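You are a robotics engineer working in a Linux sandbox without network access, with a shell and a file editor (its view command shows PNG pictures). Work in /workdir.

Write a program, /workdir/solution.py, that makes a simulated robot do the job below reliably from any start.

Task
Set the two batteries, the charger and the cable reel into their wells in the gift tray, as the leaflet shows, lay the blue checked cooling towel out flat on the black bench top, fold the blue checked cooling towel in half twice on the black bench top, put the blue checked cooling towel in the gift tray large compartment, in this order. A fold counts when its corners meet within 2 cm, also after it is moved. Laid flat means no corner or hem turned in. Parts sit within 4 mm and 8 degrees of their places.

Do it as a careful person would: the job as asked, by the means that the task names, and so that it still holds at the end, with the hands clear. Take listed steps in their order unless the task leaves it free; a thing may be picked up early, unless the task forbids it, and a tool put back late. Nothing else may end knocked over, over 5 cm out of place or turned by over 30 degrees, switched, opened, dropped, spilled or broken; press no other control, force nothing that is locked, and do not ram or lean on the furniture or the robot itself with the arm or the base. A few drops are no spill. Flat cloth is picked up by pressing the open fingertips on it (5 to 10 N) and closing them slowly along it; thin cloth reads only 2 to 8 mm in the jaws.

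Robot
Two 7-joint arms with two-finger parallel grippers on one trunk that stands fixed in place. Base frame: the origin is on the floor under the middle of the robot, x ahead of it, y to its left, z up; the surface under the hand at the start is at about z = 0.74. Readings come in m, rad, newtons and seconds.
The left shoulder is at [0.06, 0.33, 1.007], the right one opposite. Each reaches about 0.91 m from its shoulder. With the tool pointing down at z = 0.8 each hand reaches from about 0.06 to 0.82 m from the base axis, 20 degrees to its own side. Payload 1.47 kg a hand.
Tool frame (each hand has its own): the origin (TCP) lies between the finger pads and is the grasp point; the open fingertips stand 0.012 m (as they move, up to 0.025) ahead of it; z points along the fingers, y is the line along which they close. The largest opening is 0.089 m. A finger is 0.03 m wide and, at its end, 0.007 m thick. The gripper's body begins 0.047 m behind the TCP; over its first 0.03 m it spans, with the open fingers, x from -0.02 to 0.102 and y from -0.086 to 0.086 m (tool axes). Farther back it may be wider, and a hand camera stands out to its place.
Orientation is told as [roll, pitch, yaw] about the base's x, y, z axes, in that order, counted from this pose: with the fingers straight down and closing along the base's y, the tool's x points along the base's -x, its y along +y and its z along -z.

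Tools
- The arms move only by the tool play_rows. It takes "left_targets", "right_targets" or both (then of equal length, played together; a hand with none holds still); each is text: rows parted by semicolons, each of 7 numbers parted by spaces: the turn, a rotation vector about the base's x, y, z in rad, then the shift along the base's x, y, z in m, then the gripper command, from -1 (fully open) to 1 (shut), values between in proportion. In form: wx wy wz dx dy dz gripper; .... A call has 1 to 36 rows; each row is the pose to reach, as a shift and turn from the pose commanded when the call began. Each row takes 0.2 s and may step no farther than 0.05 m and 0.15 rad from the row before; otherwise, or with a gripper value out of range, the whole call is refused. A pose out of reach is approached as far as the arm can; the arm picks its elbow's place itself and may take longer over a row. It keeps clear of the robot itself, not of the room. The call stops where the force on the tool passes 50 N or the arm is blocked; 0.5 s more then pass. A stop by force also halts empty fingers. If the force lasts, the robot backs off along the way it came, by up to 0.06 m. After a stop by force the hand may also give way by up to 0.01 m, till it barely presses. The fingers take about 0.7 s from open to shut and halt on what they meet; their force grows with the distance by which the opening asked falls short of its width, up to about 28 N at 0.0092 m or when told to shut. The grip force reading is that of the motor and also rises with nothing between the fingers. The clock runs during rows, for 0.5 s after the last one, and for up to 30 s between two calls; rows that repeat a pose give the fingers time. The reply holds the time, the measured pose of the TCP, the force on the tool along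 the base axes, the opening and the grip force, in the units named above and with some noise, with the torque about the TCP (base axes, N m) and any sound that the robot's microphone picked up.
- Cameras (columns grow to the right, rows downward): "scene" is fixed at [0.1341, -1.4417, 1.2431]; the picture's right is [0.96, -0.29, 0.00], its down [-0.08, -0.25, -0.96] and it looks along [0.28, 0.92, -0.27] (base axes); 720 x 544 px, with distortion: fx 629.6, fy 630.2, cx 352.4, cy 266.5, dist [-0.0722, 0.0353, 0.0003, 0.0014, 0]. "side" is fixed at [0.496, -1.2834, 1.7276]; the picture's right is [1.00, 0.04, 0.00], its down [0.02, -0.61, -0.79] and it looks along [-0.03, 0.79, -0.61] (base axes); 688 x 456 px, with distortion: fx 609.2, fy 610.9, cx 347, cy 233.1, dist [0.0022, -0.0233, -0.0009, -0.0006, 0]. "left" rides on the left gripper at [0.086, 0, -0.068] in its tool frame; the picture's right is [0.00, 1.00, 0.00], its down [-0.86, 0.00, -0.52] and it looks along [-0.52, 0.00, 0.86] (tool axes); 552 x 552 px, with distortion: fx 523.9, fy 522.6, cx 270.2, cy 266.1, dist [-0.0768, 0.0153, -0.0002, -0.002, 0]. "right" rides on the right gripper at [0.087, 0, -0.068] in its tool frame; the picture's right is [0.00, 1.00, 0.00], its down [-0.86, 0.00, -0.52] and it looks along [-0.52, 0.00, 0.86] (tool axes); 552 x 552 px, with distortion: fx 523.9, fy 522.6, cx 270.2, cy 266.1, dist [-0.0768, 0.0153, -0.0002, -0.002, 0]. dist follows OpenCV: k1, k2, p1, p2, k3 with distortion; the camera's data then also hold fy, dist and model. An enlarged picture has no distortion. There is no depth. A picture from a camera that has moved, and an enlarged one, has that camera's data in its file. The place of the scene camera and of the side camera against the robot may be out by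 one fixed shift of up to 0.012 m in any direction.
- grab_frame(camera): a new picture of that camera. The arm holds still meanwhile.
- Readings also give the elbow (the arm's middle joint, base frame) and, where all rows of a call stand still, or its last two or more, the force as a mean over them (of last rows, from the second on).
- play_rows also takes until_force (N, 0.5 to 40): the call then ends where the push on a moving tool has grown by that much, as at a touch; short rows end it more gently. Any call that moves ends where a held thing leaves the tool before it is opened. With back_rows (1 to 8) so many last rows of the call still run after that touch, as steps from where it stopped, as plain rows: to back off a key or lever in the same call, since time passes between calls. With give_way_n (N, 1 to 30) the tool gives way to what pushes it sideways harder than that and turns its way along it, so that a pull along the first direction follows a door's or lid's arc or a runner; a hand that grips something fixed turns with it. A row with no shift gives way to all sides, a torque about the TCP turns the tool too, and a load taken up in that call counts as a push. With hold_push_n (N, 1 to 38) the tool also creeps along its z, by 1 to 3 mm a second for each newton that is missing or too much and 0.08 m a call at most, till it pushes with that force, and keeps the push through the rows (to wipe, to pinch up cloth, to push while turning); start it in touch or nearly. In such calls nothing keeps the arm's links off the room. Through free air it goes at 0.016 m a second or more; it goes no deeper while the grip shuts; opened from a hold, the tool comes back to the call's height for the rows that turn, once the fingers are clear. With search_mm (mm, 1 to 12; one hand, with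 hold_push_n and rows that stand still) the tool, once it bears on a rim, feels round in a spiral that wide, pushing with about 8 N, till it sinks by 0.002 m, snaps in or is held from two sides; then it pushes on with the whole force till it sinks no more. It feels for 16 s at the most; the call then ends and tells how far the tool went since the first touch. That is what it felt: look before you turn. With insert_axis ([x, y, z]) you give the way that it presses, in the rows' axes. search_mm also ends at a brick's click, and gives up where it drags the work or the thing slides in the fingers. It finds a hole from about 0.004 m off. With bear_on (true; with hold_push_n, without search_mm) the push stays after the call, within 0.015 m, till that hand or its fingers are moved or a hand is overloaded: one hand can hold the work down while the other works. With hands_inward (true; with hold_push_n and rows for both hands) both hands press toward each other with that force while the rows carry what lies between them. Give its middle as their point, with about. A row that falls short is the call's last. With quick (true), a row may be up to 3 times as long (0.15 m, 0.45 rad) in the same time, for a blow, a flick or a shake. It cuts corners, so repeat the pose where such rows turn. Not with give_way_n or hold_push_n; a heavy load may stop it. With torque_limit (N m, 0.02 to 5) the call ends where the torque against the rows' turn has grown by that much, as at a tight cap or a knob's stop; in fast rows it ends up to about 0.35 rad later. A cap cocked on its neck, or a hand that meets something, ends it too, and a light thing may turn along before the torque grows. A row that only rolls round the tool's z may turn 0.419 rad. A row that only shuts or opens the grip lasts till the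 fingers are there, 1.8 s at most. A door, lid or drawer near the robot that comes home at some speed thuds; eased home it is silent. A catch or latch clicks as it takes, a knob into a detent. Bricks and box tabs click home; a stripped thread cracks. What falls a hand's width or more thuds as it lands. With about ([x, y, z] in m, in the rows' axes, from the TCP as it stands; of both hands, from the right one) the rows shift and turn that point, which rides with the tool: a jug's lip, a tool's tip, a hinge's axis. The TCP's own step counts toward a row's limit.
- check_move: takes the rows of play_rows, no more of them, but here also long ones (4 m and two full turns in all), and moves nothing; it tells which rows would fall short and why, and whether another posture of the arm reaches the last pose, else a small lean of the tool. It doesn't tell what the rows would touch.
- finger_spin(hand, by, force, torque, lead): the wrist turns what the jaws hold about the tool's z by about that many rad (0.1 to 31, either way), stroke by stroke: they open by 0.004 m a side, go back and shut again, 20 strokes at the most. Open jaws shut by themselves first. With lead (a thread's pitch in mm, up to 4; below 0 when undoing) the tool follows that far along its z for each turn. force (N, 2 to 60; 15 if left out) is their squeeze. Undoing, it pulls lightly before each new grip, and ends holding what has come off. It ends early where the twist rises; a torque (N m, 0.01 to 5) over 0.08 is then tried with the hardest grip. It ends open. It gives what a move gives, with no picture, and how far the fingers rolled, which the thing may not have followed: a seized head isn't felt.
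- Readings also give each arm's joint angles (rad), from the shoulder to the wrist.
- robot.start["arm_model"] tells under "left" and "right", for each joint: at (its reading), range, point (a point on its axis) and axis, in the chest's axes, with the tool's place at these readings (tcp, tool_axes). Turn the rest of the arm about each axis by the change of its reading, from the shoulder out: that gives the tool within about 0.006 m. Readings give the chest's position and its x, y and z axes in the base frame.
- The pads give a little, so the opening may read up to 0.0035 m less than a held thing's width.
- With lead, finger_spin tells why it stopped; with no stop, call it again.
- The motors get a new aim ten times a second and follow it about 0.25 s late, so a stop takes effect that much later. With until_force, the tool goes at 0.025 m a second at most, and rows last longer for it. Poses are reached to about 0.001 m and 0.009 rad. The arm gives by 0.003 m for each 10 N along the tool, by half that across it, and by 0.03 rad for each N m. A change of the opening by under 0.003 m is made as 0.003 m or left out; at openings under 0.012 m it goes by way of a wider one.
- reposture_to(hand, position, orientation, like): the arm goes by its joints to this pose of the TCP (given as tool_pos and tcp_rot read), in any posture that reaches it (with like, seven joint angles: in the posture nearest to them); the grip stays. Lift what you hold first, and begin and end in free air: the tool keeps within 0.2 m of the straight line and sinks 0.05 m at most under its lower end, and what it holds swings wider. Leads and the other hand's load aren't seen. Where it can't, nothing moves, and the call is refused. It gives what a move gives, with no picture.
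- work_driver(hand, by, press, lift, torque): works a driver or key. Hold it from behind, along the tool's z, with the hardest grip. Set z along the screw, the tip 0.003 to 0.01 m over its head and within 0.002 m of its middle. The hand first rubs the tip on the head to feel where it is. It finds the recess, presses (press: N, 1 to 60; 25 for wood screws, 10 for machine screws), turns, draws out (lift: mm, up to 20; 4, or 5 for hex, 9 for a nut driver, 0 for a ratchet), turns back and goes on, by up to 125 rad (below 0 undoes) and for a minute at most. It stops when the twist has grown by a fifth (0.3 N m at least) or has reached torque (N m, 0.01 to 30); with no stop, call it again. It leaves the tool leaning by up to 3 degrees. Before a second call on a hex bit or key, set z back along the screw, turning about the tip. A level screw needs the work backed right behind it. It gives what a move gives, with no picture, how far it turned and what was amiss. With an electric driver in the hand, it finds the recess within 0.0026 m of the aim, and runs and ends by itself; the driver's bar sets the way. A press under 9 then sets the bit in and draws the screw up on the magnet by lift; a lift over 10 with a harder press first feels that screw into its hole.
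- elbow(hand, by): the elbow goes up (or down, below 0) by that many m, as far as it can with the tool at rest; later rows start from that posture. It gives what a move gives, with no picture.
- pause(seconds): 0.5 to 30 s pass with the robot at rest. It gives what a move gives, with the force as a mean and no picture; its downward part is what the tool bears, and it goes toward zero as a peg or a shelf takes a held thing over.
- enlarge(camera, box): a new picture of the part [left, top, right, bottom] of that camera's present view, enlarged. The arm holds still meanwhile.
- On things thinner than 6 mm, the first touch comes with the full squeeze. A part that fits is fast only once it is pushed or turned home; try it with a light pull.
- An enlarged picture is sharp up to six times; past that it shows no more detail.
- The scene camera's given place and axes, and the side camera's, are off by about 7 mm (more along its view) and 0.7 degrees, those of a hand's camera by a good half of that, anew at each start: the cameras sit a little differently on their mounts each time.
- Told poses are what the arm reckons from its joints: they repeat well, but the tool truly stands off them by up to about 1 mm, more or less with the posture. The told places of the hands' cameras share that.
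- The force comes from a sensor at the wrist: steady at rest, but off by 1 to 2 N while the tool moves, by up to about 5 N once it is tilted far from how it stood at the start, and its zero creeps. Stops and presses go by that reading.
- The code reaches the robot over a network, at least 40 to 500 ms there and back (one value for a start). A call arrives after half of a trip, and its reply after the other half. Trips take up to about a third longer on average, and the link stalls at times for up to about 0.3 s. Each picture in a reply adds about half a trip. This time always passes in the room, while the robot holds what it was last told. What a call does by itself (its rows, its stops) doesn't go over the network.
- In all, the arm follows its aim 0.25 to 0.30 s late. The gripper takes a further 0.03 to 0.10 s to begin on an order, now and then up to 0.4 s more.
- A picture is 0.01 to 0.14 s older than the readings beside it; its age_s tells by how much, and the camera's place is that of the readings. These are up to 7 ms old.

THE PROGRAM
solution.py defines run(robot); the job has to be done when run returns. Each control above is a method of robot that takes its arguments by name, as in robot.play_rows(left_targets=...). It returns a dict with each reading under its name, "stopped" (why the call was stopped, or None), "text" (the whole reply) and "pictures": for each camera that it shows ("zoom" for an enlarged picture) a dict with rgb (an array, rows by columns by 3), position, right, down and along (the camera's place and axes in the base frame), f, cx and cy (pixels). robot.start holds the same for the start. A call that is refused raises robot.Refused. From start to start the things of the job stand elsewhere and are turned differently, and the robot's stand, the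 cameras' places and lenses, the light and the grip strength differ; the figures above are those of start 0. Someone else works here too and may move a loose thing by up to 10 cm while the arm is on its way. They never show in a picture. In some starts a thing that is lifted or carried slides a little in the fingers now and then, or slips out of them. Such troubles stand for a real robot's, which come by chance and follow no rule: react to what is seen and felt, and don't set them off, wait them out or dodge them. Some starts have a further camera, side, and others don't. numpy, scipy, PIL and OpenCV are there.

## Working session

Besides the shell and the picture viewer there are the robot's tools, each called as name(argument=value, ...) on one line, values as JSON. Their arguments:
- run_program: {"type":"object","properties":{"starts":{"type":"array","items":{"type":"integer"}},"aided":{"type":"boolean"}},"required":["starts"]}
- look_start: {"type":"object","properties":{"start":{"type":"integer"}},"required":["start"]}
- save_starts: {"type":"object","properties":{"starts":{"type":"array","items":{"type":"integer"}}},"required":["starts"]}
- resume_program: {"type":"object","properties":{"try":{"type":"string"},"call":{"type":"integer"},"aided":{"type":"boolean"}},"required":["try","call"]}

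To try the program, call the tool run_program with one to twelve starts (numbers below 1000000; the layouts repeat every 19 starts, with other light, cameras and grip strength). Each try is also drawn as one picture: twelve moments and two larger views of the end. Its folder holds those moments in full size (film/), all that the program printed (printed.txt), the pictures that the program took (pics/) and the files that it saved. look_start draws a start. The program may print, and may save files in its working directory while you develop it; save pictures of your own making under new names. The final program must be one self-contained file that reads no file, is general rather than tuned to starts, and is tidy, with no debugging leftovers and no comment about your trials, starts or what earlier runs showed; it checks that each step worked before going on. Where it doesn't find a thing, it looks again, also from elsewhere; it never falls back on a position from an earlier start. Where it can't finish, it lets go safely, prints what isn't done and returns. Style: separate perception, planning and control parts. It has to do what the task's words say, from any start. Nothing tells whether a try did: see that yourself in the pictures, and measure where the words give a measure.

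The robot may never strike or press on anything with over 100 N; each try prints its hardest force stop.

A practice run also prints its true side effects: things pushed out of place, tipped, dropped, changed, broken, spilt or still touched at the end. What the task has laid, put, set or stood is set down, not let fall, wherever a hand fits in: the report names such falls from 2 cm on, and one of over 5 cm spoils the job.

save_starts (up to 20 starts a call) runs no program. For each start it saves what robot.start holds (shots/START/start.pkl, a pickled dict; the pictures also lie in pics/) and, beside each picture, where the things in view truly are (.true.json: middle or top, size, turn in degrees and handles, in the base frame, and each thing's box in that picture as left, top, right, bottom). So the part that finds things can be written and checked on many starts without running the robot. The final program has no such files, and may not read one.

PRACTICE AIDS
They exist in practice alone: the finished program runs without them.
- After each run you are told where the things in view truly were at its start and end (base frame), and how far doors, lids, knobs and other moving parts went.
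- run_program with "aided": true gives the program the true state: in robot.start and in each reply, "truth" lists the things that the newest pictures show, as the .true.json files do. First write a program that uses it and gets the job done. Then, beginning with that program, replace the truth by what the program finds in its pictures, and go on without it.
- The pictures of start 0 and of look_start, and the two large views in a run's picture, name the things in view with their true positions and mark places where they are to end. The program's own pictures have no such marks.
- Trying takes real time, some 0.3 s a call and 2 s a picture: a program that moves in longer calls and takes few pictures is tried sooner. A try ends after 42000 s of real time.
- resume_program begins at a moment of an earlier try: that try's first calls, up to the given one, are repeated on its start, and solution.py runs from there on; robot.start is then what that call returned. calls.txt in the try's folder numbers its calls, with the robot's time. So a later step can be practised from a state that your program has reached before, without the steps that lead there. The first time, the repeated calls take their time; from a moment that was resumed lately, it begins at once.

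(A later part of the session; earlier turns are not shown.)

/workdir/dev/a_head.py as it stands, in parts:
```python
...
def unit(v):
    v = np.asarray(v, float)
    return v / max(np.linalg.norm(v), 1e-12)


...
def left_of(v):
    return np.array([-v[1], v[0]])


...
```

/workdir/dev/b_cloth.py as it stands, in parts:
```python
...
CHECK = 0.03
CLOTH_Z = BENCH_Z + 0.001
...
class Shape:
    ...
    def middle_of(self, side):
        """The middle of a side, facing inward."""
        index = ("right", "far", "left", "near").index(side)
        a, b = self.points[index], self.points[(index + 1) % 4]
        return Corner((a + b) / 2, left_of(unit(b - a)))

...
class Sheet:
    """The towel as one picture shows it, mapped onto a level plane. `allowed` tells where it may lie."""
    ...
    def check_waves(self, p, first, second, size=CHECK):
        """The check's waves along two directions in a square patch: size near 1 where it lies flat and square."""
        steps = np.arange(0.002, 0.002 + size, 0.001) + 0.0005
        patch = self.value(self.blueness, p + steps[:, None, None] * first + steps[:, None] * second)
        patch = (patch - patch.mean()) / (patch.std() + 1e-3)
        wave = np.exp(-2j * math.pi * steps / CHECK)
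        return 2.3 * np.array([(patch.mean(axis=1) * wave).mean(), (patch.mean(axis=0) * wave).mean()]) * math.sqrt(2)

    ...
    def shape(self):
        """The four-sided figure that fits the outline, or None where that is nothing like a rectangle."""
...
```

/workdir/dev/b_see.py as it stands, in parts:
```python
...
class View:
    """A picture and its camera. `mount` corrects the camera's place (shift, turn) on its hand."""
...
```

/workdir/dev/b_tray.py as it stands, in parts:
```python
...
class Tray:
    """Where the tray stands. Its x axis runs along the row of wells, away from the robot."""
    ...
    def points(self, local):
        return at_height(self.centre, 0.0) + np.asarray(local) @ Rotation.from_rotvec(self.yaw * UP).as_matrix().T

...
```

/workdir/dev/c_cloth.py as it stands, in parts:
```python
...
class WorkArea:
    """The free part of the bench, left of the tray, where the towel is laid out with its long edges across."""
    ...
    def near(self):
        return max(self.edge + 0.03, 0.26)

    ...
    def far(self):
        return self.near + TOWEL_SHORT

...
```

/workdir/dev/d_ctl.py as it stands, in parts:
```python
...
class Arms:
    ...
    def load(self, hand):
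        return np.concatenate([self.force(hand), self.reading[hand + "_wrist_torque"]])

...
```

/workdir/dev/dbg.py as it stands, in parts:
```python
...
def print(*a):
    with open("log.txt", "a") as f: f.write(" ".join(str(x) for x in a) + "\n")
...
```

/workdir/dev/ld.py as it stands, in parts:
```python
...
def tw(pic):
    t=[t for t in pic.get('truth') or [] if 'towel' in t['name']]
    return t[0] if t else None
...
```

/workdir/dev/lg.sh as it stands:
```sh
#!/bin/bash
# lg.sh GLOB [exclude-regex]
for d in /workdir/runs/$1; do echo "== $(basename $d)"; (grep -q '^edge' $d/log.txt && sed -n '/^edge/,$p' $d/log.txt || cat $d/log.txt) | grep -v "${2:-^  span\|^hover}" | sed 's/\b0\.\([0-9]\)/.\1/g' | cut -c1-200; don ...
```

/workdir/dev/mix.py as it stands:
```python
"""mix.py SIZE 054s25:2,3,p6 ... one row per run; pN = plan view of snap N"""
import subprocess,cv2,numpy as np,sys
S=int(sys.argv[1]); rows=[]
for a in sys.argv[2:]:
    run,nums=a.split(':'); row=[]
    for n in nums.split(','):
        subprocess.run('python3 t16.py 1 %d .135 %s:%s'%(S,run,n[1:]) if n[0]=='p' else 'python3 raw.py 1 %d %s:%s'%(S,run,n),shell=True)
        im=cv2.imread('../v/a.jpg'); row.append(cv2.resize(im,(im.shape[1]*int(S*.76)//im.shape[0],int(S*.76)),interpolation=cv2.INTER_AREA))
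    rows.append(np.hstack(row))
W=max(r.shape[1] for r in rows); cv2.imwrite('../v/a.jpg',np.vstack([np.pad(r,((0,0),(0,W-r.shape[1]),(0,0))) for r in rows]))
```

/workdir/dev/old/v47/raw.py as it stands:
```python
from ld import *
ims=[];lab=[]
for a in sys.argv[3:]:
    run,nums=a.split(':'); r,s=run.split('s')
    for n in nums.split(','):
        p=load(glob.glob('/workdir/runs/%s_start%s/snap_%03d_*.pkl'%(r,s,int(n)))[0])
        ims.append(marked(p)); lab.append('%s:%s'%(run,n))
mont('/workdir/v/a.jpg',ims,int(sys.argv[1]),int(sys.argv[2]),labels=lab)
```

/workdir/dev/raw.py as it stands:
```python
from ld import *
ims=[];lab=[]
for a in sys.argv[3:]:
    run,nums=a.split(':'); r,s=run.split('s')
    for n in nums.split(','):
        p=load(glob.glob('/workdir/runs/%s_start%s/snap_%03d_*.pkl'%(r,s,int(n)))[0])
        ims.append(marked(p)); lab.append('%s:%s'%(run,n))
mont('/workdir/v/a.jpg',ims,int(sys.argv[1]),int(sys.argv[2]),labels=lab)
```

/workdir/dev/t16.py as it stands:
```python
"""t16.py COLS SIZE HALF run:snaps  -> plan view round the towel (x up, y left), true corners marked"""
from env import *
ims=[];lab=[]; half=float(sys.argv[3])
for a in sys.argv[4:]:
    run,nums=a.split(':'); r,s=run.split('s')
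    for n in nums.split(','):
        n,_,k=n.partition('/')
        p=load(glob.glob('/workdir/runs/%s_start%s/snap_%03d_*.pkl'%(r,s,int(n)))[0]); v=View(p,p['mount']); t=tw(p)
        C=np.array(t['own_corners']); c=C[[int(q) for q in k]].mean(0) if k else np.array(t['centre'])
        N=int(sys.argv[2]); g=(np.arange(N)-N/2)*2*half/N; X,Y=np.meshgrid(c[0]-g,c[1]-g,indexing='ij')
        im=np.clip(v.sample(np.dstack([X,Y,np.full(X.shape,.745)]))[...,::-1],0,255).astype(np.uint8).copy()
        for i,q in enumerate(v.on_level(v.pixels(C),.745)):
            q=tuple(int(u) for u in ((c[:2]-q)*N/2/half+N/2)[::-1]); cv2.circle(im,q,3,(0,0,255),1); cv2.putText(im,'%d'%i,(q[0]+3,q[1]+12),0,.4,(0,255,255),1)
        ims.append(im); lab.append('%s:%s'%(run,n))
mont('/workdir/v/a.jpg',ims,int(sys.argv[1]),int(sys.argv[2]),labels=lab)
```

```bash
cd /workdir/dev; cat b_tray.py; cat env.py ld.py sub.py
```

```text
# ---------------------------------------------------------------- perception: the tray

TRAY_HALF, COMPARTMENT_HALF = np.array([0.125, 0.15]), np.array([0.122, 0.098])
TRAY_FLOOR, TRAY_RIM, WELL_RIM = BENCH_Z + 0.004, BENCH_Z + 0.03, BENCH_Z + 0.015
DIVIDER_Y, WELLS_Y, COMPARTMENT_Y = -0.0505, -0.0995, 0.049
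# The leaflet's order: each part, its well's place in the row, and the way its marked end points.
WELLS = ((BATTERY, -0.094, math.pi / 2), (BATTERY, -0.052, math.pi / 2),
         (CHARGER, 0.008, -math.pi / 2), (REEL, 0.08, math.pi / 2))


def wall_edges(walls):
    """Points on both edges of the walls' light tops, with the level normals toward the top.

    A wall is given by the two ends of its middle line, its top's width and its height."""
    points, normals = [], []
    for a, b, width, z in walls:
        a, b = np.array(a), np.array(b)
        for xy, side in itertools.product(np.linspace(a, b, max(2, round(np.linalg.norm(b - a) / 0.004))), (-1, 1)):
            normals.append(at_height(side * left_of(unit(b - a)), 0.0))
            points.append(at_height(xy, z) - normals[-1] * width / 2)
    return np.array(points), np.array(normals)


def tray_walls():
    x, y = TRAY_HALF - 0.0015
    return ([((at, -0.135), (at, 0.135), 0.003, TRAY_RIM) for at in (-x, x)]
            + [((-0.11, at), (0.11, at), 0.003, TRAY_RIM) for at in (-y, DIVIDER_Y, y)])


def well_walls():
    walls = []
    for (kind, at, _), side, end in itertools.product(WELLS, (-1, 1), (-1, 1)):
        x, y = kind.width / 2, kind.length / 2
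        walls += [((at + side * (x + 0.0027), WELLS_Y + end * 0.016),
                   (at + side * (x + 0.0027), WELLS_Y + end * (y - 0.001)), 0.0012, WELL_RIM),
                  ((at + side * 0.002, WELLS_Y + end * (y + 0.0027)),
                   (at + side * x, WELLS_Y + end * (y + 0.0027)), 0.0012, WELL_RIM)]
    return walls


TRAY_EDGES = wall_edges(tray_walls() + well_walls())


@dataclass
class Tray:
    """Where the tray stands. Its x axis runs along the row of wells, away from the robot."""
    centre: np.ndarray
    yaw: float
    quality: float = 0.0

    def points(self, local):
        return at_height(self.centre, 0.0) + np.asarray(local) @ Rotation.from_rotvec(self.yaw * UP).as_matrix().T

    def local(self, points):
        along = heading(self.yaw)
        return (np.asarray(points)[..., :2] - self.centre) @ np.column_stack([along, left_of(along)])

    def covers(self, points, margin=0.0):
        return np.all(np.abs(self.local(points)) < TRAY_HALF + margin, axis=-1)

    def in_leaflet_zone(self, points):
        """Which points lie in the space behind the tray where the leaflet leans on its stand."""
        x, y = np.moveaxis(self.local(points), -1, 0)
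        height = np.asarray(points)[..., 2] - BENCH_Z
        return (x > 0.135 + 0.5 * height) & (y < 0.38) & (height < 0.3)

    def ground_under(self, points):
        """How high the tray, or else the bench, is where a finger comes down."""
        past_divider = self.local(points)[..., 1] - DIVIDER_Y
        on_wall = ~self.covers(points, -0.003) | (np.abs(past_divider) < 0.0015)
        return np.select([~self.covers(points), on_wall, past_divider < 0], [BENCH_Z, TRAY_RIM, WELL_RIM], TRAY_FLOOR)

    def seat(self, well):
        """A part as it should sit in its well."""
        kind, at, yaw = well
        return Part(kind, self.points([at, WELLS_Y, TRAY_FLOOR + kind.height / 2]), self.yaw + yaw)


def refine_tray(view, tray, reach):
    """The tray's pose, up to `reach` off the given one, that puts its edges on those of the picture."""
    local, normals = TRAY_EDGES
    step = reach / 20
    offsets = np.arange(-44, 45) * step
    probes = tray.points(local[:, None] + offsets[:, None] * normals[:, None])
    seen = view.shows(probes[:, 24:65:20]).all(axis=1)
    if min(np.abs(normals[seen]).sum(axis=0)[:2]) < 8:
        return replace(tray, quality=0.0)
    light = np.log(view.rgb.mean(axis=2) + 25)
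    slope = ndimage.gaussian_filter1d(view.sample(probes[seen], light), max(1.0, 0.0003 / step), axis=1, order=1)
    slope /= np.abs(slope).max(axis=1, keepdims=True) + 0.003
    local, normals = local[seen], normals[seen]
    pivot = local[:, :2].mean(axis=0)
    arms = local[:, :2] - pivot
    levers = np.column_stack([normals[:, :2], (normals[:, 1] * arms[:, 0] - normals[:, 0] * arms[:, 1]) / 0.2])
    best = np.zeros(3)
    for spacing, count in ((2.0, 10), (0.3, 6)):
        trials = best + spacing * np.array(list(itertools.product(range(-count, count + 1), repeat=3)))
        at = np.clip(44 + trials @ levers.T, 0, 87.99)
        low, rows = at.astype(int), np.arange(len(levers))
        scores = (slope[rows, low] * (1 + low - at) + slope[rows, low + 1] * (at - low)).mean(axis=1)
        best = trials[scores.argmax()]
    turn = best[2] * step / 0.2
    shift = best[:2] * step - turn * left_of(pivot)
    return Tray(tray.points(at_height(shift, 0.0))[:2], tray.yaw + turn, float(scores.max()))


def find_tray(view):
    """Searches a picture for the tray's light rim and divider. None if it is not there."""
    cell, half = 0.003, 130
    middle = view.on_level(view.middle, TRAY_RIM)[0]
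    grid = np.stack(np.meshgrid(*[(np.arange(2 * half + 1) - half) * cell] * 2, indexing="ij"), axis=-1) + middle
    grid = np.dstack([grid, np.full(grid.shape[:2], TRAY_RIM)])
    light = cv2.GaussianBlur(view.sample(grid, np.log(cv2.blur(view.rgb.mean(axis=2), (3, 3)) + 25)), (0, 0), 0.7)
    slopes = [np.clip(np.gradient(light, axis=k), -0.08, 0.08) * view.shows(grid, 8) for k in (0, 1)]
    local, normals = wall_edges(tray_walls())
    outer = np.sum(normals[:, :2] * local[:, :2], axis=1) < 0
    local, normals = local[outer], normals[outer]
    best = (0.035 * len(local), None)
    for yaw in np.arange(-0.6, 0.61, 0.025):
        turned = Tray(np.zeros(2), yaw)
        cells = tuple(np.round(turned.points(local)[:, :2] / cell).astype(int).T + 70)
        score = 0.0
        for k in (0, 1):
            kernel = np.zeros((141, 141), np.float32)
            np.add.at(kernel, cells, turned.points(normals)[:, k])
            score = score + cv2.filter2D(slopes[k].astype(np.float32), -1, kernel, borderType=cv2.BORDER_CONSTANT)
        if score.max() > best[0]:
            best = (score.max(), Tray(grid[np.unravel_index(score.argmax(), score.shape)][:2], yaw))
    return best[1] and refine_tray(view, refine_tray(view, best[1], 0.01), 0.005)


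def white_patch(rgb, free):
    """On a plan with cells of 1 mm, the broad patch that is lighter than the tray's floor."""
    light = cv2.morphologyEx(colour_signal(rgb, CHARGER), cv2.MORPH_CLOSE, disc(5)) * free
    light = cv2.morphologyEx(light, cv2.MORPH_OPEN, disc(13))
    floor = cv2.morphologyEx(light, cv2.MORPH_OPEN, disc(55))
    peak = np.unravel_index(np.argmax(light), light.shape)
    ground = cv2.dilate(floor, disc(71))[peak]
    note("white", light[peak], ground, floor.max())
    labels, _ = ndimage.label(light > ground + 0.35 * (light[peak] - ground))
    return (labels == labels[peak]) & (light[peak] > 1.1 * floor.max())


def find_stray(view, kind, tray, seated):
    """The outline from above of a part that lies in the tray or at its wall, tilted or not. None if there is none."""
    local = np.stack(np.meshgrid(np.arange(-210, 150), np.arange(-235, 236), [0]), axis=-1)[:, :, 0] * 0.001
    points = tray.points(local + (TRAY_FLOOR + kind.height) * UP)
    rgb = cv2.GaussianBlur(view.sample(points), (0, 0), 0.8)
    free = view.shows(points).astype(np.uint8)
    for part in (part for part in seated if part.kind is kind):
        hidden = tray.local(view.on_level(view.pixels(part.points(kind.hull * 1.06)), TRAY_FLOOR + kind.height))
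        cv2.fillConvexPoly(free, cv2.convexHull(np.int32(np.round((hidden - local[0, 0, :2]) * 1000))), 0)
    if kind is CHARGER:
        patches = white_patch(rgb, free)
    else:
        patches = cv2.morphologyEx(has_colour(rgb, kind) * free, cv2.MORPH_OPEN, disc(5)) > 0
    labels, count = ndimage.label(cv2.dilate(patches.astype(np.uint8), disc(27)))
    pieces = [points[patches & (labels == label)][:, :2] for label in range(1, count + 1)]
    pieces = [piece for piece in pieces if 250 < len(piece) < 3500 and tray.covers(piece, 0.02).any()]
    return cv2.convexHull(np.float32(max(pieces, key=len))).reshape(-1, 2).astype(float) if pieces else None
import sys; sys.path.insert(0,'/workdir/dev')
from ld import *
import os,time
for _f in ('a_head','b_see','b_tray','b_cloth','c_plan','c_cloth'):
    if os.path.exists('/workdir/dev/%s.py'%_f): exec(compile(open('/workdir/dev/%s.py'%_f).read(),_f,'exec'))
np.set_printoptions(precision=4,suppress=True,linewidth=160)
def draw(sh, tw=None, half=None):
    im=np.clip(sh.rgb[...,::-1]*(0.5+0.5*sh.known[...,None]),0,255).astype(np.uint8).copy()
    px=lambda p: tuple(int(round(v)) for v in (np.asarray(p)[:2]-sh.origin)/sh.cell)
    for p,s in zip(sh.outline,sh.sure): cv2.circle(im,px(p),0,(0,255,0) if s else (0,0,255),1)
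    if tw:
        for c in tw['own_corners']: cv2.circle(im,px(c),3,(255,0,255),-1)
    for c in sh.corners:
        for d in (heading(angle_of(c.inward)+.785),heading(angle_of(c.inward)-.785)): cv2.line(im,px(c.p),px(c.p+d*.03),(0,160,255),2)
    if sh.shape: cv2.polylines(im,[np.array([px(p) for p in sh.shape.points])],True,(0,0,255),1)
    if len(sh.outline):
        m=(sh.outline.max(0)+sh.outline.min(0))/2; h=int((half or np.ptp(sh.outline,axis=0).max()/2+.03)/sh.cell); cx,cy=px(m)
        im=cv2.copyMakeBorder(im,h,h,h,h,0)[cy:cy+2*h,cx:cx+2*h]
    else: m=sh.origin+340*sh.cell; h=340
    im=cv2.resize(im.transpose(1,0,2)[::-1,::-1],(400,400),interpolation=cv2.INTER_AREA).copy()
    for c in sh.corners:
        q=200-(c.p-m)[::-1]/sh.cell/h*200; cv2.putText(im,'%.2f b%.0f'%(c.score,c.blunt*1000),(int(np.clip(q[0]-30,0,320)),int(np.clip(q[1]-8,30,390))),0,.45,(0,255,255),1)
    if sh.shape: cv2.putText(im,'%s r%.0f b%s'%((sh.shape.sides*1000).round().astype(int),sh.shape.ragged*1000,[round(c.blunt*1000) for c in sh.shape.corners]),(4,394),0,.45,(255,255,255),1)
    return im
def note(*a): print(*a)
def true_tray(p):
    t=[t for t in p['truth'] or [] if t['name']=='gift tray']
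    return t and Tray(np.array(t[0]['centre'][:2]),math.radians(t[0]['turn']+90) if 'turn' in t[0] else 0.)
import pickle, glob, numpy as np, cv2, sys
sys.path.insert(0,'/workdir/dev')
from mont import mont
def load(f): return pickle.load(open(f,'rb'))
def proj(pic, P):
    d = np.asarray(P,float) - pic['position']
    z = d @ pic['along']; x = d @ pic['right'] / z; y = d @ pic['down'] / z
    k1, k2, p1, p2, k3 = pic.get('dist', np.zeros(5))
    r2 = x * x + y * y; k = 1 + k1 * r2 + k2 * r2 ** 2 + k3 * r2 ** 3
    xd = x * k + 2 * p1 * x * y + p2 * (r2 + 2 * x * x); yd = y * k + p1 * (r2 + 2 * y * y) + 2 * p2 * x * y
    return np.stack([pic['cx'] + pic['f'] * xd, pic['cy'] + pic.get('fy', pic['f']) * yd],-1)
def tw(pic):
    t=[t for t in pic.get('truth') or [] if 'towel' in t['name']]
    return t[0] if t else None
def ortho(pic, c, half=0.25, res=0.001, z=0.741):
    n=int(2*half/res); g=(np.arange(n)-n/2+0.5)*res
    X,Y=np.meshgrid(c[0]-g,c[1]-g,indexing='ij')
    uv=proj(pic,np.stack([X,Y,np.full_like(X,z)],-1)).astype(np.float32)
    return cv2.remap(pic['rgb'][...,::-1],uv[...,0],uv[...,1],cv2.INTER_CUBIC)
def marked(pic):
    im=np.ascontiguousarray(pic['rgb'][...,::-1]).copy(); t=tw(pic)
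    if t:
        for i,q in enumerate(proj(pic,t['own_corners'])):
            q=tuple(int(np.clip(v,-1e4,1e4)) for v in q); cv2.circle(im,q,4,(0,0,255),1); cv2.putText(im,str(i),(q[0]+4,q[1]-4),0,0.5,(0,0,255),1)
    return im
if __name__=='__main__':
    fs=[f for a in sys.argv[3:] for f in sorted(glob.glob(a))]
    mont('/workdir/v/a.jpg',[marked(load(f)) for f in fs],int(sys.argv[1]),int(sys.argv[2]),labels=[f.split('/')[-2][4:]+' '+f.split('/')[-1][5:-4] for f in fs])
def sub(f,a,b,n=1):
    s=open(f).read(); assert s.count(a)>=1,(f,a); open(f,'w').write(s.replace(a,b) if n==0 else s.replace(a,b,n))
def between(f,a,b,new):
    s=open(f).read(); i=s.index(a); j=s.index(b,i) if b else len(s); open(f,'w').write(s[:i]+new+s[j:])
```

```bash
cd /workdir/dev; cat > t17.py <<'E'
import sys,re,glob,numpy as np
np.set_printoptions(precision=0,suppress=True,linewidth=200)
for d in sorted(glob.glob('/workdir/runs/%s/log.txt'%sys.argv[1])):
    L=open(d).read().split('\n'); prev=None
    for i,l in enumerate(L):
        m=re.search(r'(\[\[.*?\]\])',l.replace(' ',''))if l.startswith(('survey','released')) else None
        if m:
            try: C=np.array(eval(re.search(r'\[\[[-0-9.,\[\]]*\]\]',l).group(0)))*1000
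            except Exception as e: continue
            if l.startswith('released'):
                F=prev; order=np.argsort(F[:,0]); near=sorted(order[:2],key=lambda k:F[k,1]); far=sorted(order[2:],key=lambda k:F[k,1])
                print(d.split('/')[-2],l.split()[1],'near',near,'far',far,'flat z',F[near+far,2]-741,'len near %.0f far %.0f'%(np.linalg.norm(F[near[0]]-F[near[1]]),np.linalg.norm(F[far[0]]-F[far[1]])))
                print('   rel  R',C[far[0]]-C[near[0]],' L',C[far[1]]-C[near[1]],' base moved',C[near[0]]-F[near[0]],C[near[1]]-F[near[1]]); nxt=True
            elif prev is not None and 'nxt' in dir() and nxt:
                print('   strk R',C[far[0]]-C[near[0]],' L',C[far[1]]-C[near[1]],' base moved',C[near[0]]-F[near[0]],C[near[1]]-F[near[1]], l.split()[1]); nxt=False
            prev=C
E
python3 t17.py '048_*' | sed 's/np.int64//g'
```

```text
048_start20 52 near [(1), (2)] far [(0), (3)] flat z [ 9.  3.  3. 11.] len near 391 far 375
   rel  R [-7.  0. -2.]  L [ -8. -12.   2.]  base moved [-2. -1. -3.] [ 6.  2. -2.]
   strk R [-10.  -3.  -4.]  L [ -8. -12.   2.]  base moved [-2. -1. -4.] [ 6.  2. -2.] 53
048_start21 44 near [(1), (2)] far [(0), (3)] flat z [ 8.  0. 13.  9.] len near 392 far 389
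   rel  R [-5.  3.  0.]  L [  4. -14.   2.]  base moved [ 2.  1. -1.] [4. 2. 0.]
   strk R [-5.  4. -1.]  L [  4. -11.   2.]  base moved [ 2.  0. -1.] [4. 2. 0.] 45
048_start23 44 near [(1), (2)] far [(0), (3)] flat z [1. 2. 5. 9.] len near 399 far 371
   rel  R [ 2. -1.  1.]  L [  7. -19.  11.]  base moved [-1.  5. -1.] [4. 3. 0.]
   strk R [ 2. -1.  1.]  L [ -4. -10.   0.]  base moved [-1.  5. -1.] [4. 3. 1.] 45
048_start24 53 near [(3), (0)] far [(2), (1)] flat z [ 1.  9. 14. 11.] len near 390 far 389
   rel  R [-7.  9. 15.]  L [ 5. -6. -2.]  base moved [3. 0. 0.] [ 0. -1. -1.]
   strk R [-10.   6.   2.]  L [ 4. -4.  0.]  base moved [3. 0. 1.] [-1. -1. -3.] 54
048_start25 45 near [(1), (2)] far [(0), (3)] flat z [ 5.  4. 11.  9.] len near 396 far 375
   rel  R [-9.  4. 11.]  L [ -5. -13.  10.]  base moved [ 4.  1. -3.] [ 0. -1. -1.]
   strk R [-10.   4.   4.]  L [-19.  -9.  -2.]  base moved [ 3.  0. -5.] [ 0. -1. -2.] 46
048_start25 71 near [(1), (2)] far [(0), (3)] flat z [ 7.  8. 16.  6.] len near 391 far 374
   rel  R [-15.   6.   1.]  L [11. -5.  8.]  base moved [ 7. -3. -7.] [-2. -4. -5.]
   strk R [-15.   7.   0.]  L [5. 1. 1.]  base moved [ 5. -4. -7.] [-2. -4. -7.] 72
048_start26 46 near [(1), (2)] far [(0), (3)] flat z [ 7.  1. 11.  9.] len near 395 far 384
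   rel  R [-14.  13.   6.]  L [17. -6. 11.]  base moved [8. 2. 0.] [-5. -1.  0.]
   strk R [-16.  11.  -5.]  L [8. 3. 6.]  base moved [8. 2. 1.] [-5. -1.  0.] 47
048_start26 81 near [(0), (3)] far [(1), (2)] flat z [1. 4. 0. 1.] len near 392 far 388
   rel  R [12. 17. 13.]  L [-14.  -5.   1.]  base moved [5. 0. 0.] [ 0.  0. -4.]
   strk R [ 5. 11. 11.]  L [-22.  -5.   0.]  base moved [5. 0. 0.] [ 0.  2. -4.] 82
```

```bash
cd /workdir/dev; python3 t16.py 3 520 .23 048s25:42,46 048s26:47 048s23:45 048s21:45 048s20:53; grep -n "survey\|released\|hover" ../runs/048_start25/log.txt | sed -n 1,30p | cut -c1-220
```

```text
23:survey 35 call 138 0.325 None [[0.533,0.569,0.741],[0.462,0.522,0.741],[0.642,0.403,0.749],[0.724,0.524,0.741]] 0.320 
25:hover left 36 [0.725 0.527] [-0.491  0.808] 2.610 1.286
32:hover right 38 [0.437 0.063] [0.232 1.372] 10.462 1.180
42:hover right 40 [0.345 0.171] [ 5.218 -9.802] 8.991 0.568
52:survey 41 call 207 0.993 ([291. 390. 295. 397.] 5 (12 6 5 1)) [[0.593,0.049,0.76],[0.32,0.024,0.747],[0.291,0.414,0.745],[0.576,0.417,0.75]] 0.990 
55:survey 42 call 220 0.998 ([292. 390. 295. 398.] 4 (5 1 6 1)) [[0.599,0.043,0.752],[0.315,0.019,0.746],[0.291,0.414,0.745],[0.576,0.417,0.75]] 0.990 
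57:hover left 43 [0.583 0.427] [2.104 1.118] 9.094 0.439
58:hover right 44 [0.6   0.038] [ 1.317 -0.761] 4.108 0.993
63:released 45 [[0.31,0.024,0.754],[0.319,0.02,0.743],[0.291,0.413,0.744],[0.286,0.4,0.754]] 0.490 
65:survey 46 call 248 0.512 ([145. 402. 151. 398.] 2 (3 3 0 7)) [[0.308,0.023,0.745],[0.318,0.019,0.741],[0.291,0.413,0.743],[0.272,0.404,0.741]] 0.510 
67:hover left 47 [0.347 0.421] [0. 0.] 0.000 0.000
70:survey 48 call 267 0.257 ([147. 198. 152. 202.] 2 (7 0 8 6)) [[0.306,0.026,0.745],[0.319,0.02,0.741],[0.336,0.042,0.756],[0.313,0.025,0.762]] 0.260 spread 36
72:hover right 51 [0.439 0.228] [0. 0.] 8.500 0.000
81:survey 54 call 314 0.276 None [[0.355,0.306,0.743],[0.408,0.33,0.748],[0.538,0.289,0.749],[0.529,0.301,0.752]] 0.280 
83:hover left 55 [0.6   0.163] [1.042 4.792] 0.446 1.130
92:hover right 57 [0.482 0.23 ] [0.32  1.738] 0.790 1.240
102:survey 58 call 365 0.493 None [[0.568,0.084,0.759],[0.346,0.192,0.75],[0.508,0.296,0.747],[0.501,0.277,0.75]] 0.490 
104:hover left 59 [0.627 0.366] [-1.485 -1.548] 3.453 1.206
112:hover right 61 [0.48  0.145] [4.316 2.861] 1.963 0.435
123:hover right 63 [0.454 0.11 ] [-1.253 -7.524] 1.504 0.930
138:survey 65 call 442 0.568 ([194. 403. 148. 373.] 10 (1 12 11 7)) [[0.415,0.053,0.741],[0.514,0.035,0.749],[0.464,0.414,0.741],[0.462,0.433,0.744]] 0.570 
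139:hover left 66 [0.465 0.447] [-6.992 -7.306] 6.762 1.000
140:hover right 67 [0.414 0.053] [ 0.289 -1.54 ] 0.681 1.343
152:survey 68 call 474 0.993 ([293. 389. 294. 397.] 4 (6 5 3 2)) [[0.581,0.047,0.757],[0.304,0.044,0.748],[0.303,0.435,0.749],[0.593,0.421,0.747]] 0.980 
154:hover left 69 [0.592 0.429] [ 1.188 -1.246] 4.747 1.020
155:hover right 70 [0.589 0.04 ] [-2.251 -3.303] 8.152 0.981
160:released 71 [[0.296,0.047,0.742],[0.311,0.041,0.741],[0.301,0.431,0.744],[0.312,0.426,0.752]] 0.500 
162:survey 72 call 502 0.511 ([148. 398. 147. 405.] 3 (9 0 0 9)) [[0.294,0.047,0.741],[0.309,0.04,0.741],[0.301,0.431,0.742],[0.306,0.432,0.743]] 0.500 
164:hover left 73 [0.373 0.441] [0. 0.] 0.000 0.000
167:survey 74 call 521 0.260 ([148. 196. 152. 206.] 4 (11 0 2 2)) [[0.293,0.05,0.741],[0.309,0.04,0.741],[0.301,0.062,0.754],[0.307,0.045,0.759]] 0.260 spread 27
```

View /workdir/v/a.jpg

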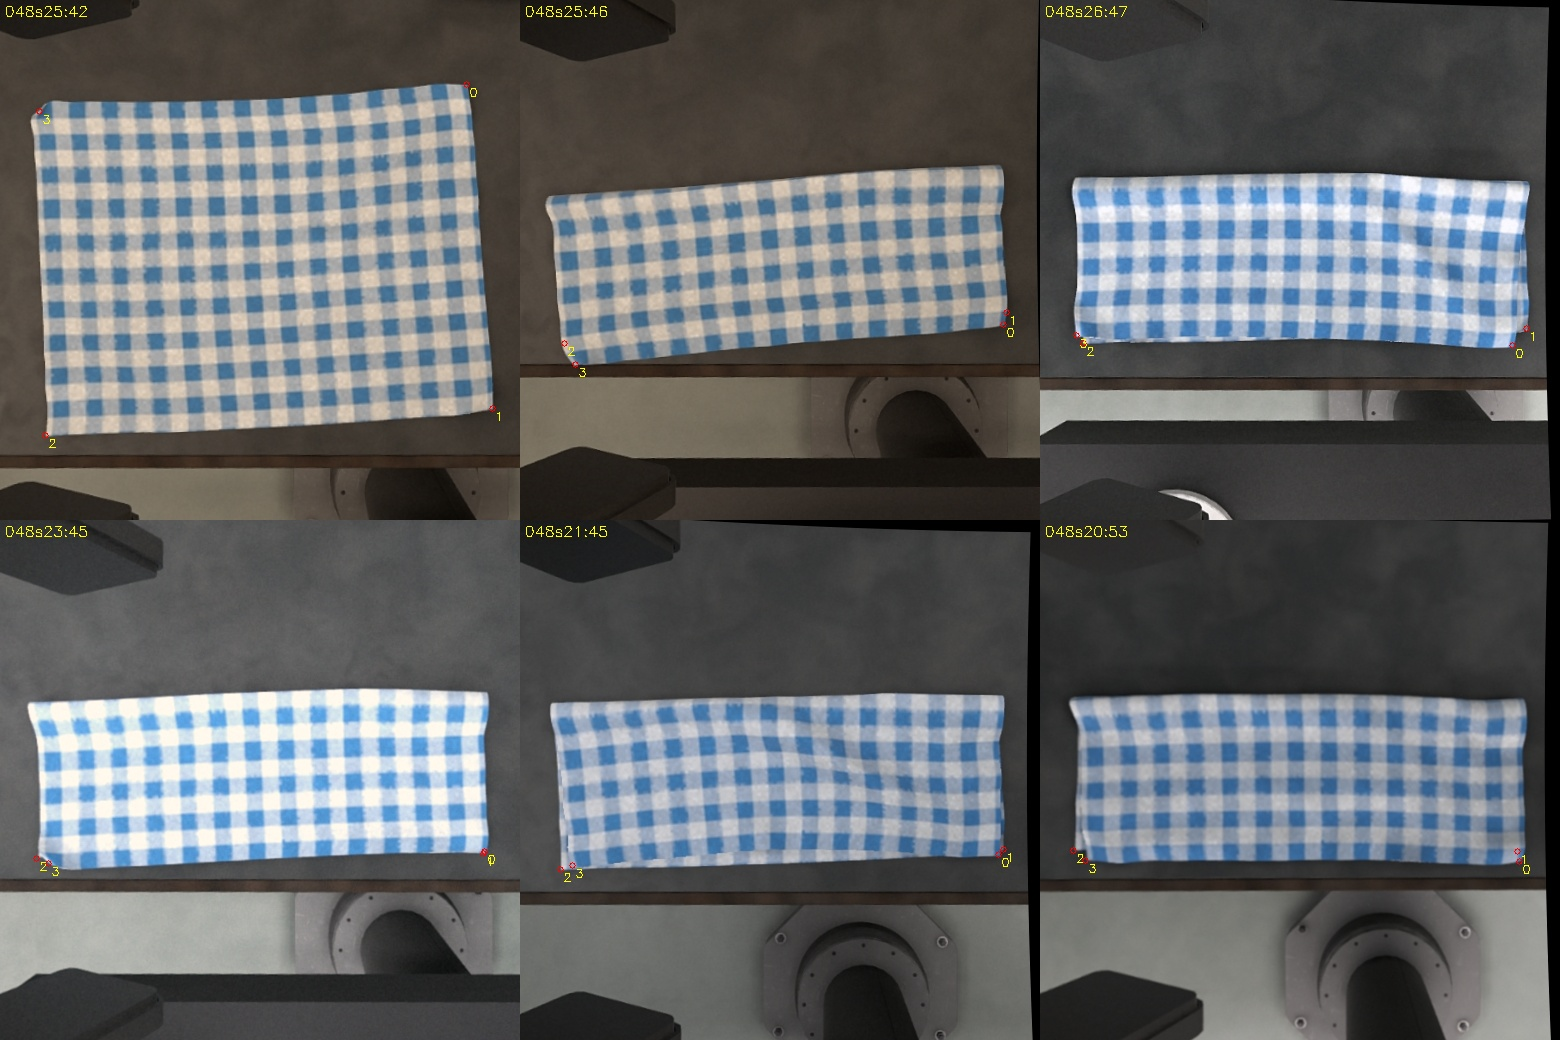

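```bash
cd /workdir/dev; cat > t18.py <<'E'
from env import *
import re
def sheet_of(f,z=CLOTH_Z):
    p=load(f); v=View(p,p['mount']); e,c,y=p['area']; a=WorkArea(e,Tray(c,y))
    return Sheet(v,functools.partial(a.shows_bench,v),z),p
def phases(sh):
    P=sh.shape.points; out=[]
    for a,b in zip(P,np.roll(P,-1,0)):
        u=unit(b-a); L=np.linalg.norm(b-a)
        out.append(np.mean([sh.check_waves(a+u*s,u,left_of(u),.06)[1] for s in np.arange(.03,L-.09,.03)]))
    return np.array(out)
def find(sh,p,first,second,ph1,ph2,skip=.03):
    for _ in range(2):
        w=sh.check_waves(p+skip*(first+second),first,second,.06)*np.exp(-2j*math.pi*skip/CHECK)
        d=-np.angle(w/np.array([ph1,ph2]))*CHECK/2/math.pi
        p=p+d[0]*first+d[1]*second
    return p,np.abs(w)
if __name__=='__main__':
  for d in sorted(glob.glob('/workdir/runs/%s/'%sys.argv[1])):
    L=[l for l in open(d+'log.txt') if l.startswith(('survey','released'))]
    for i,l in enumerate(L):
        if not l.startswith('released'): continue
        fs=[glob.glob(d+'snap_%03d_*.pkl'%int(L[k].split()[1]))[0] for k in (i-1,i+1,i+2)]
        flat,p0=sheet_of(fs[0]); ph=phases(flat); half,p1=sheet_of(fs[1],.7435)
        print(d.split('/')[-2],'phases mm',(-np.angle(ph)*30/2/math.pi).round(1),np.abs(ph).round(2))
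        F=np.array(tw(p0)['own_corners']); C=np.array(tw(p1)['own_corners']); P=flat.shape.points
        idx=[np.argmin(np.linalg.norm(F[:,:2]-q,axis=1)) for q in P]
        ex=flat.shape.middle_of('near').inward; ey=left_of(ex)
        for nm,k,kk,s,way in (('R',0,1,0,ey),('L',3,2,2,-ey)):
            q,w=find(half,P[k],ex,way,ph[1],ph[s])
            r=lambda v:(v*1000).round().astype(int)
            print('  ',nm,'body-target',r(q-P[k]),'base-target',r(C[idx[k],:2]-P[k]),'tip-body',r(C[idx[kk],:2]-q),'outline-target',r(half.shape.points[k]-P[k]),w.round(2))
        try:
            qu,p2=sheet_of(fs[2],.748); C=np.array(tw(p2)['own_corners'])
            q,w=find(qu,C[idx[0],:2],ex,ey,ph[3],ph[2])
            print('   fold2 body-B',r(q-C[idx[0],:2]),'tip-body',r(C[idx[3],:2]-q),'inner-body',r(C[idx[2],:2]-q),w.round(2))
        except Exception as e: print(e)
E
python3 t18.py '048_*'
```

```text
048_start20 phases mm [-3.1  6.6 12.6 -7. ] [1.45 1.43 1.49 1.48]
   R body-target [-9 -3] base-target [2 5] tip-body [1 6] outline-target [-8 -1] [1.41 1.46]
   L body-target [-3 -5] base-target [9 3] tip-body [ 3 -4] outline-target [1 1] [1.44 1.49]
   fold2 body-B [-2 -1] tip-body [2 2] inner-body [-5 -1] [1.45 1.46]
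048_start21 phases mm [-2.7  6.8 12.5 -7.3] [1.46 1.45 1.48 1.47]
   R body-target [1 1] base-target [8 4] tip-body [2 7] outline-target [3 3] [1.24 1.4 ]
   L body-target [10 -3] base-target [5 2] tip-body [-1 -6] outline-target [5 0] [1.4  1.46]
   fold2 body-B [  3 -12] tip-body [ 5 32] inner-body [ 6 10] [0.88 1.12]
048_start23 phases mm [-3.3  5.6 12.3 -7.2] [1.46 1.42 1.51 1.51]
   R body-target [1 3] base-target [-1  6] tip-body [0 1] outline-target [4 5] [1.46 1.49]
   L body-target [-3  2] base-target [5 5] tip-body [ 4 -7] outline-target [-5  1] [1.48 1.52]
   fold2 body-B [ 9 -2] tip-body [11 10] inner-body [ 8 -4] [0.96 1.34]
048_start24 phases mm [12.1 -7.  -3.   6.3] [1.47 1.41 1.44 1.42]
   R body-target [1 1] base-target [7 1] tip-body [-4  6] outline-target [1 1] [1.23 1.33]
   L body-target [10 -1] base-target [ 6 -3] tip-body [ 0 -6] outline-target [ 3 -4] [1.43 1.43]
   fold2 body-B [-5  1] tip-body [8 9] inner-body [11 -2] [1.35 1.28]
048_start25 phases mm [-3.1  6.7 12.2 -7.7] [1.46 1.37 1.47 1.45]
   R body-target [-8  3] base-target [9 3] tip-body [7 4] outline-target [-2  4] [1.45 1.42]
   L body-target [12  3] base-target [ 3 -1] tip-body [-28 -13] outline-target [-16   1] [1.4  1.51]
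   fold2 body-B [ 8 -6] tip-body [ 9 28] inner-body [-14  11] [0.71 0.9 ]
048_start25 phases mm [-3.9  6.6 12.  -7.8] [1.44 1.39 1.47 1.42]
   R body-target [-5  4] base-target [13 -1] tip-body [3 3] outline-target [-3 -1] [1.39 1.46]
   L body-target [-1  2] base-target [ 2 -6] tip-body [ 8 -8] outline-target [1 5] [1.43 1.45]
   fold2 body-B [ 12 -10] tip-body [-20  32] inner-body [-14  15] [0.82 1.2 ]
048_start26 phases mm [-2.8  6.3 12.2 -7.2] [1.44 1.4  1.47 1.47]
   R body-target [-2 11] base-target [15  6] tip-body [1 6] outline-target [1 2] [1.39 1.41]
   L body-target [2 7] base-target [-2  0] tip-body [ 4 -4] outline-target [1 6] [1.4  1.47]
   fold2 body-B [-4  1] tip-body [-34 154] inner-body [4 3] [0.13 0.74]
048_start26 phases mm [-3.  -7.9 12.1  7.2] [1.46 1.47 1.47 1.48]
   R body-target [7 5] base-target [ 7 -1] tip-body [5 5] outline-target [14  0] [1.49 1.41]
   L body-target [10  1] base-target [ 6 -2] tip-body [-26  -8] outline-target [-15   0] [1.29 1.28]
   fold2 body-B [2 7] tip-body [34 25] inner-body [3 1] [1.31 0.97]
```

```bash
cd /workdir/dev; ./lg.sh '05[45]_*' 'touch' | cut -c1-150; python3 mix.py 400 054s25:2,3,5,p6 055s21:2,3,5,p6
```

```text
== 054_start25
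048s25
half 0 [.297 .215] 11,-192,4 21,-196,0 -6,198,2 -25,189,0 SPREAD 395
hover left 1 [.346 .422] [0. 0.] .000 .000
pinched 4.100
folded 2 [.319 .029] -14,-3,4 0,-8,0 20,16,5 -7,-4,22 SPREAD 39
  hold 10.042 [-.66 -.26  7.61]
  f [.7 .2 .1]
brush0 3 [.316 .027] -11,-1,1 2,-7,0 15,13,7 -6,-4,15 SPREAD 30
  f [.5 .4 .4]
brush1 4 [.323 .025] -10,0,5 -5,-5,0 15,10,8 -1,-4,16 SPREAD 27
  f [.2 .2 .3]
brush2 5 [.322 .024] -9,1,3 -4,-4,0 13,9,8 -1,-6,15 SPREAD 24
done 6 [.322 .024] -9,1,3 -4,-4,0 13,9,8 -1,-6,15 SPREAD 24
== 055_start21
048s21
half 0 [.401 .119] 5,-191,6 10,-195,7 -9,198,0 -5,187,2 SPREAD 394
hover left 1 [.467 .32 ] [0. 0.] .000 .000
pinched 7.200
folded 2 [ .408 -.073] -2,3,4 2,-4,5 -2,3,9 2,-2,9 SPREAD 8
  hold 10.816 [-.43 -.43  8.31]
  f [ .1 -.4 -.4]
brush0 3 [ .408 -.073] -2,3,4 2,-4,5 -2,3,9 2,-2,9 SPREAD 8
  f [-.2 -.2 -.4]
brush1 4 [ .408 -.074] -2,3,4 2,-3,5 -2,2,10 2,-1,9 SPREAD 8
  f [ .1 -.3 -.5]
brush2 5 [ .407 -.074] -1,2,3 2,-3,3 -2,1,8 2,-1,8 SPREAD 8
done 6 [ .407 -.074] -1,2,3 2,-3,3 -2,1,9 2,-1,8 SPREAD 8
```

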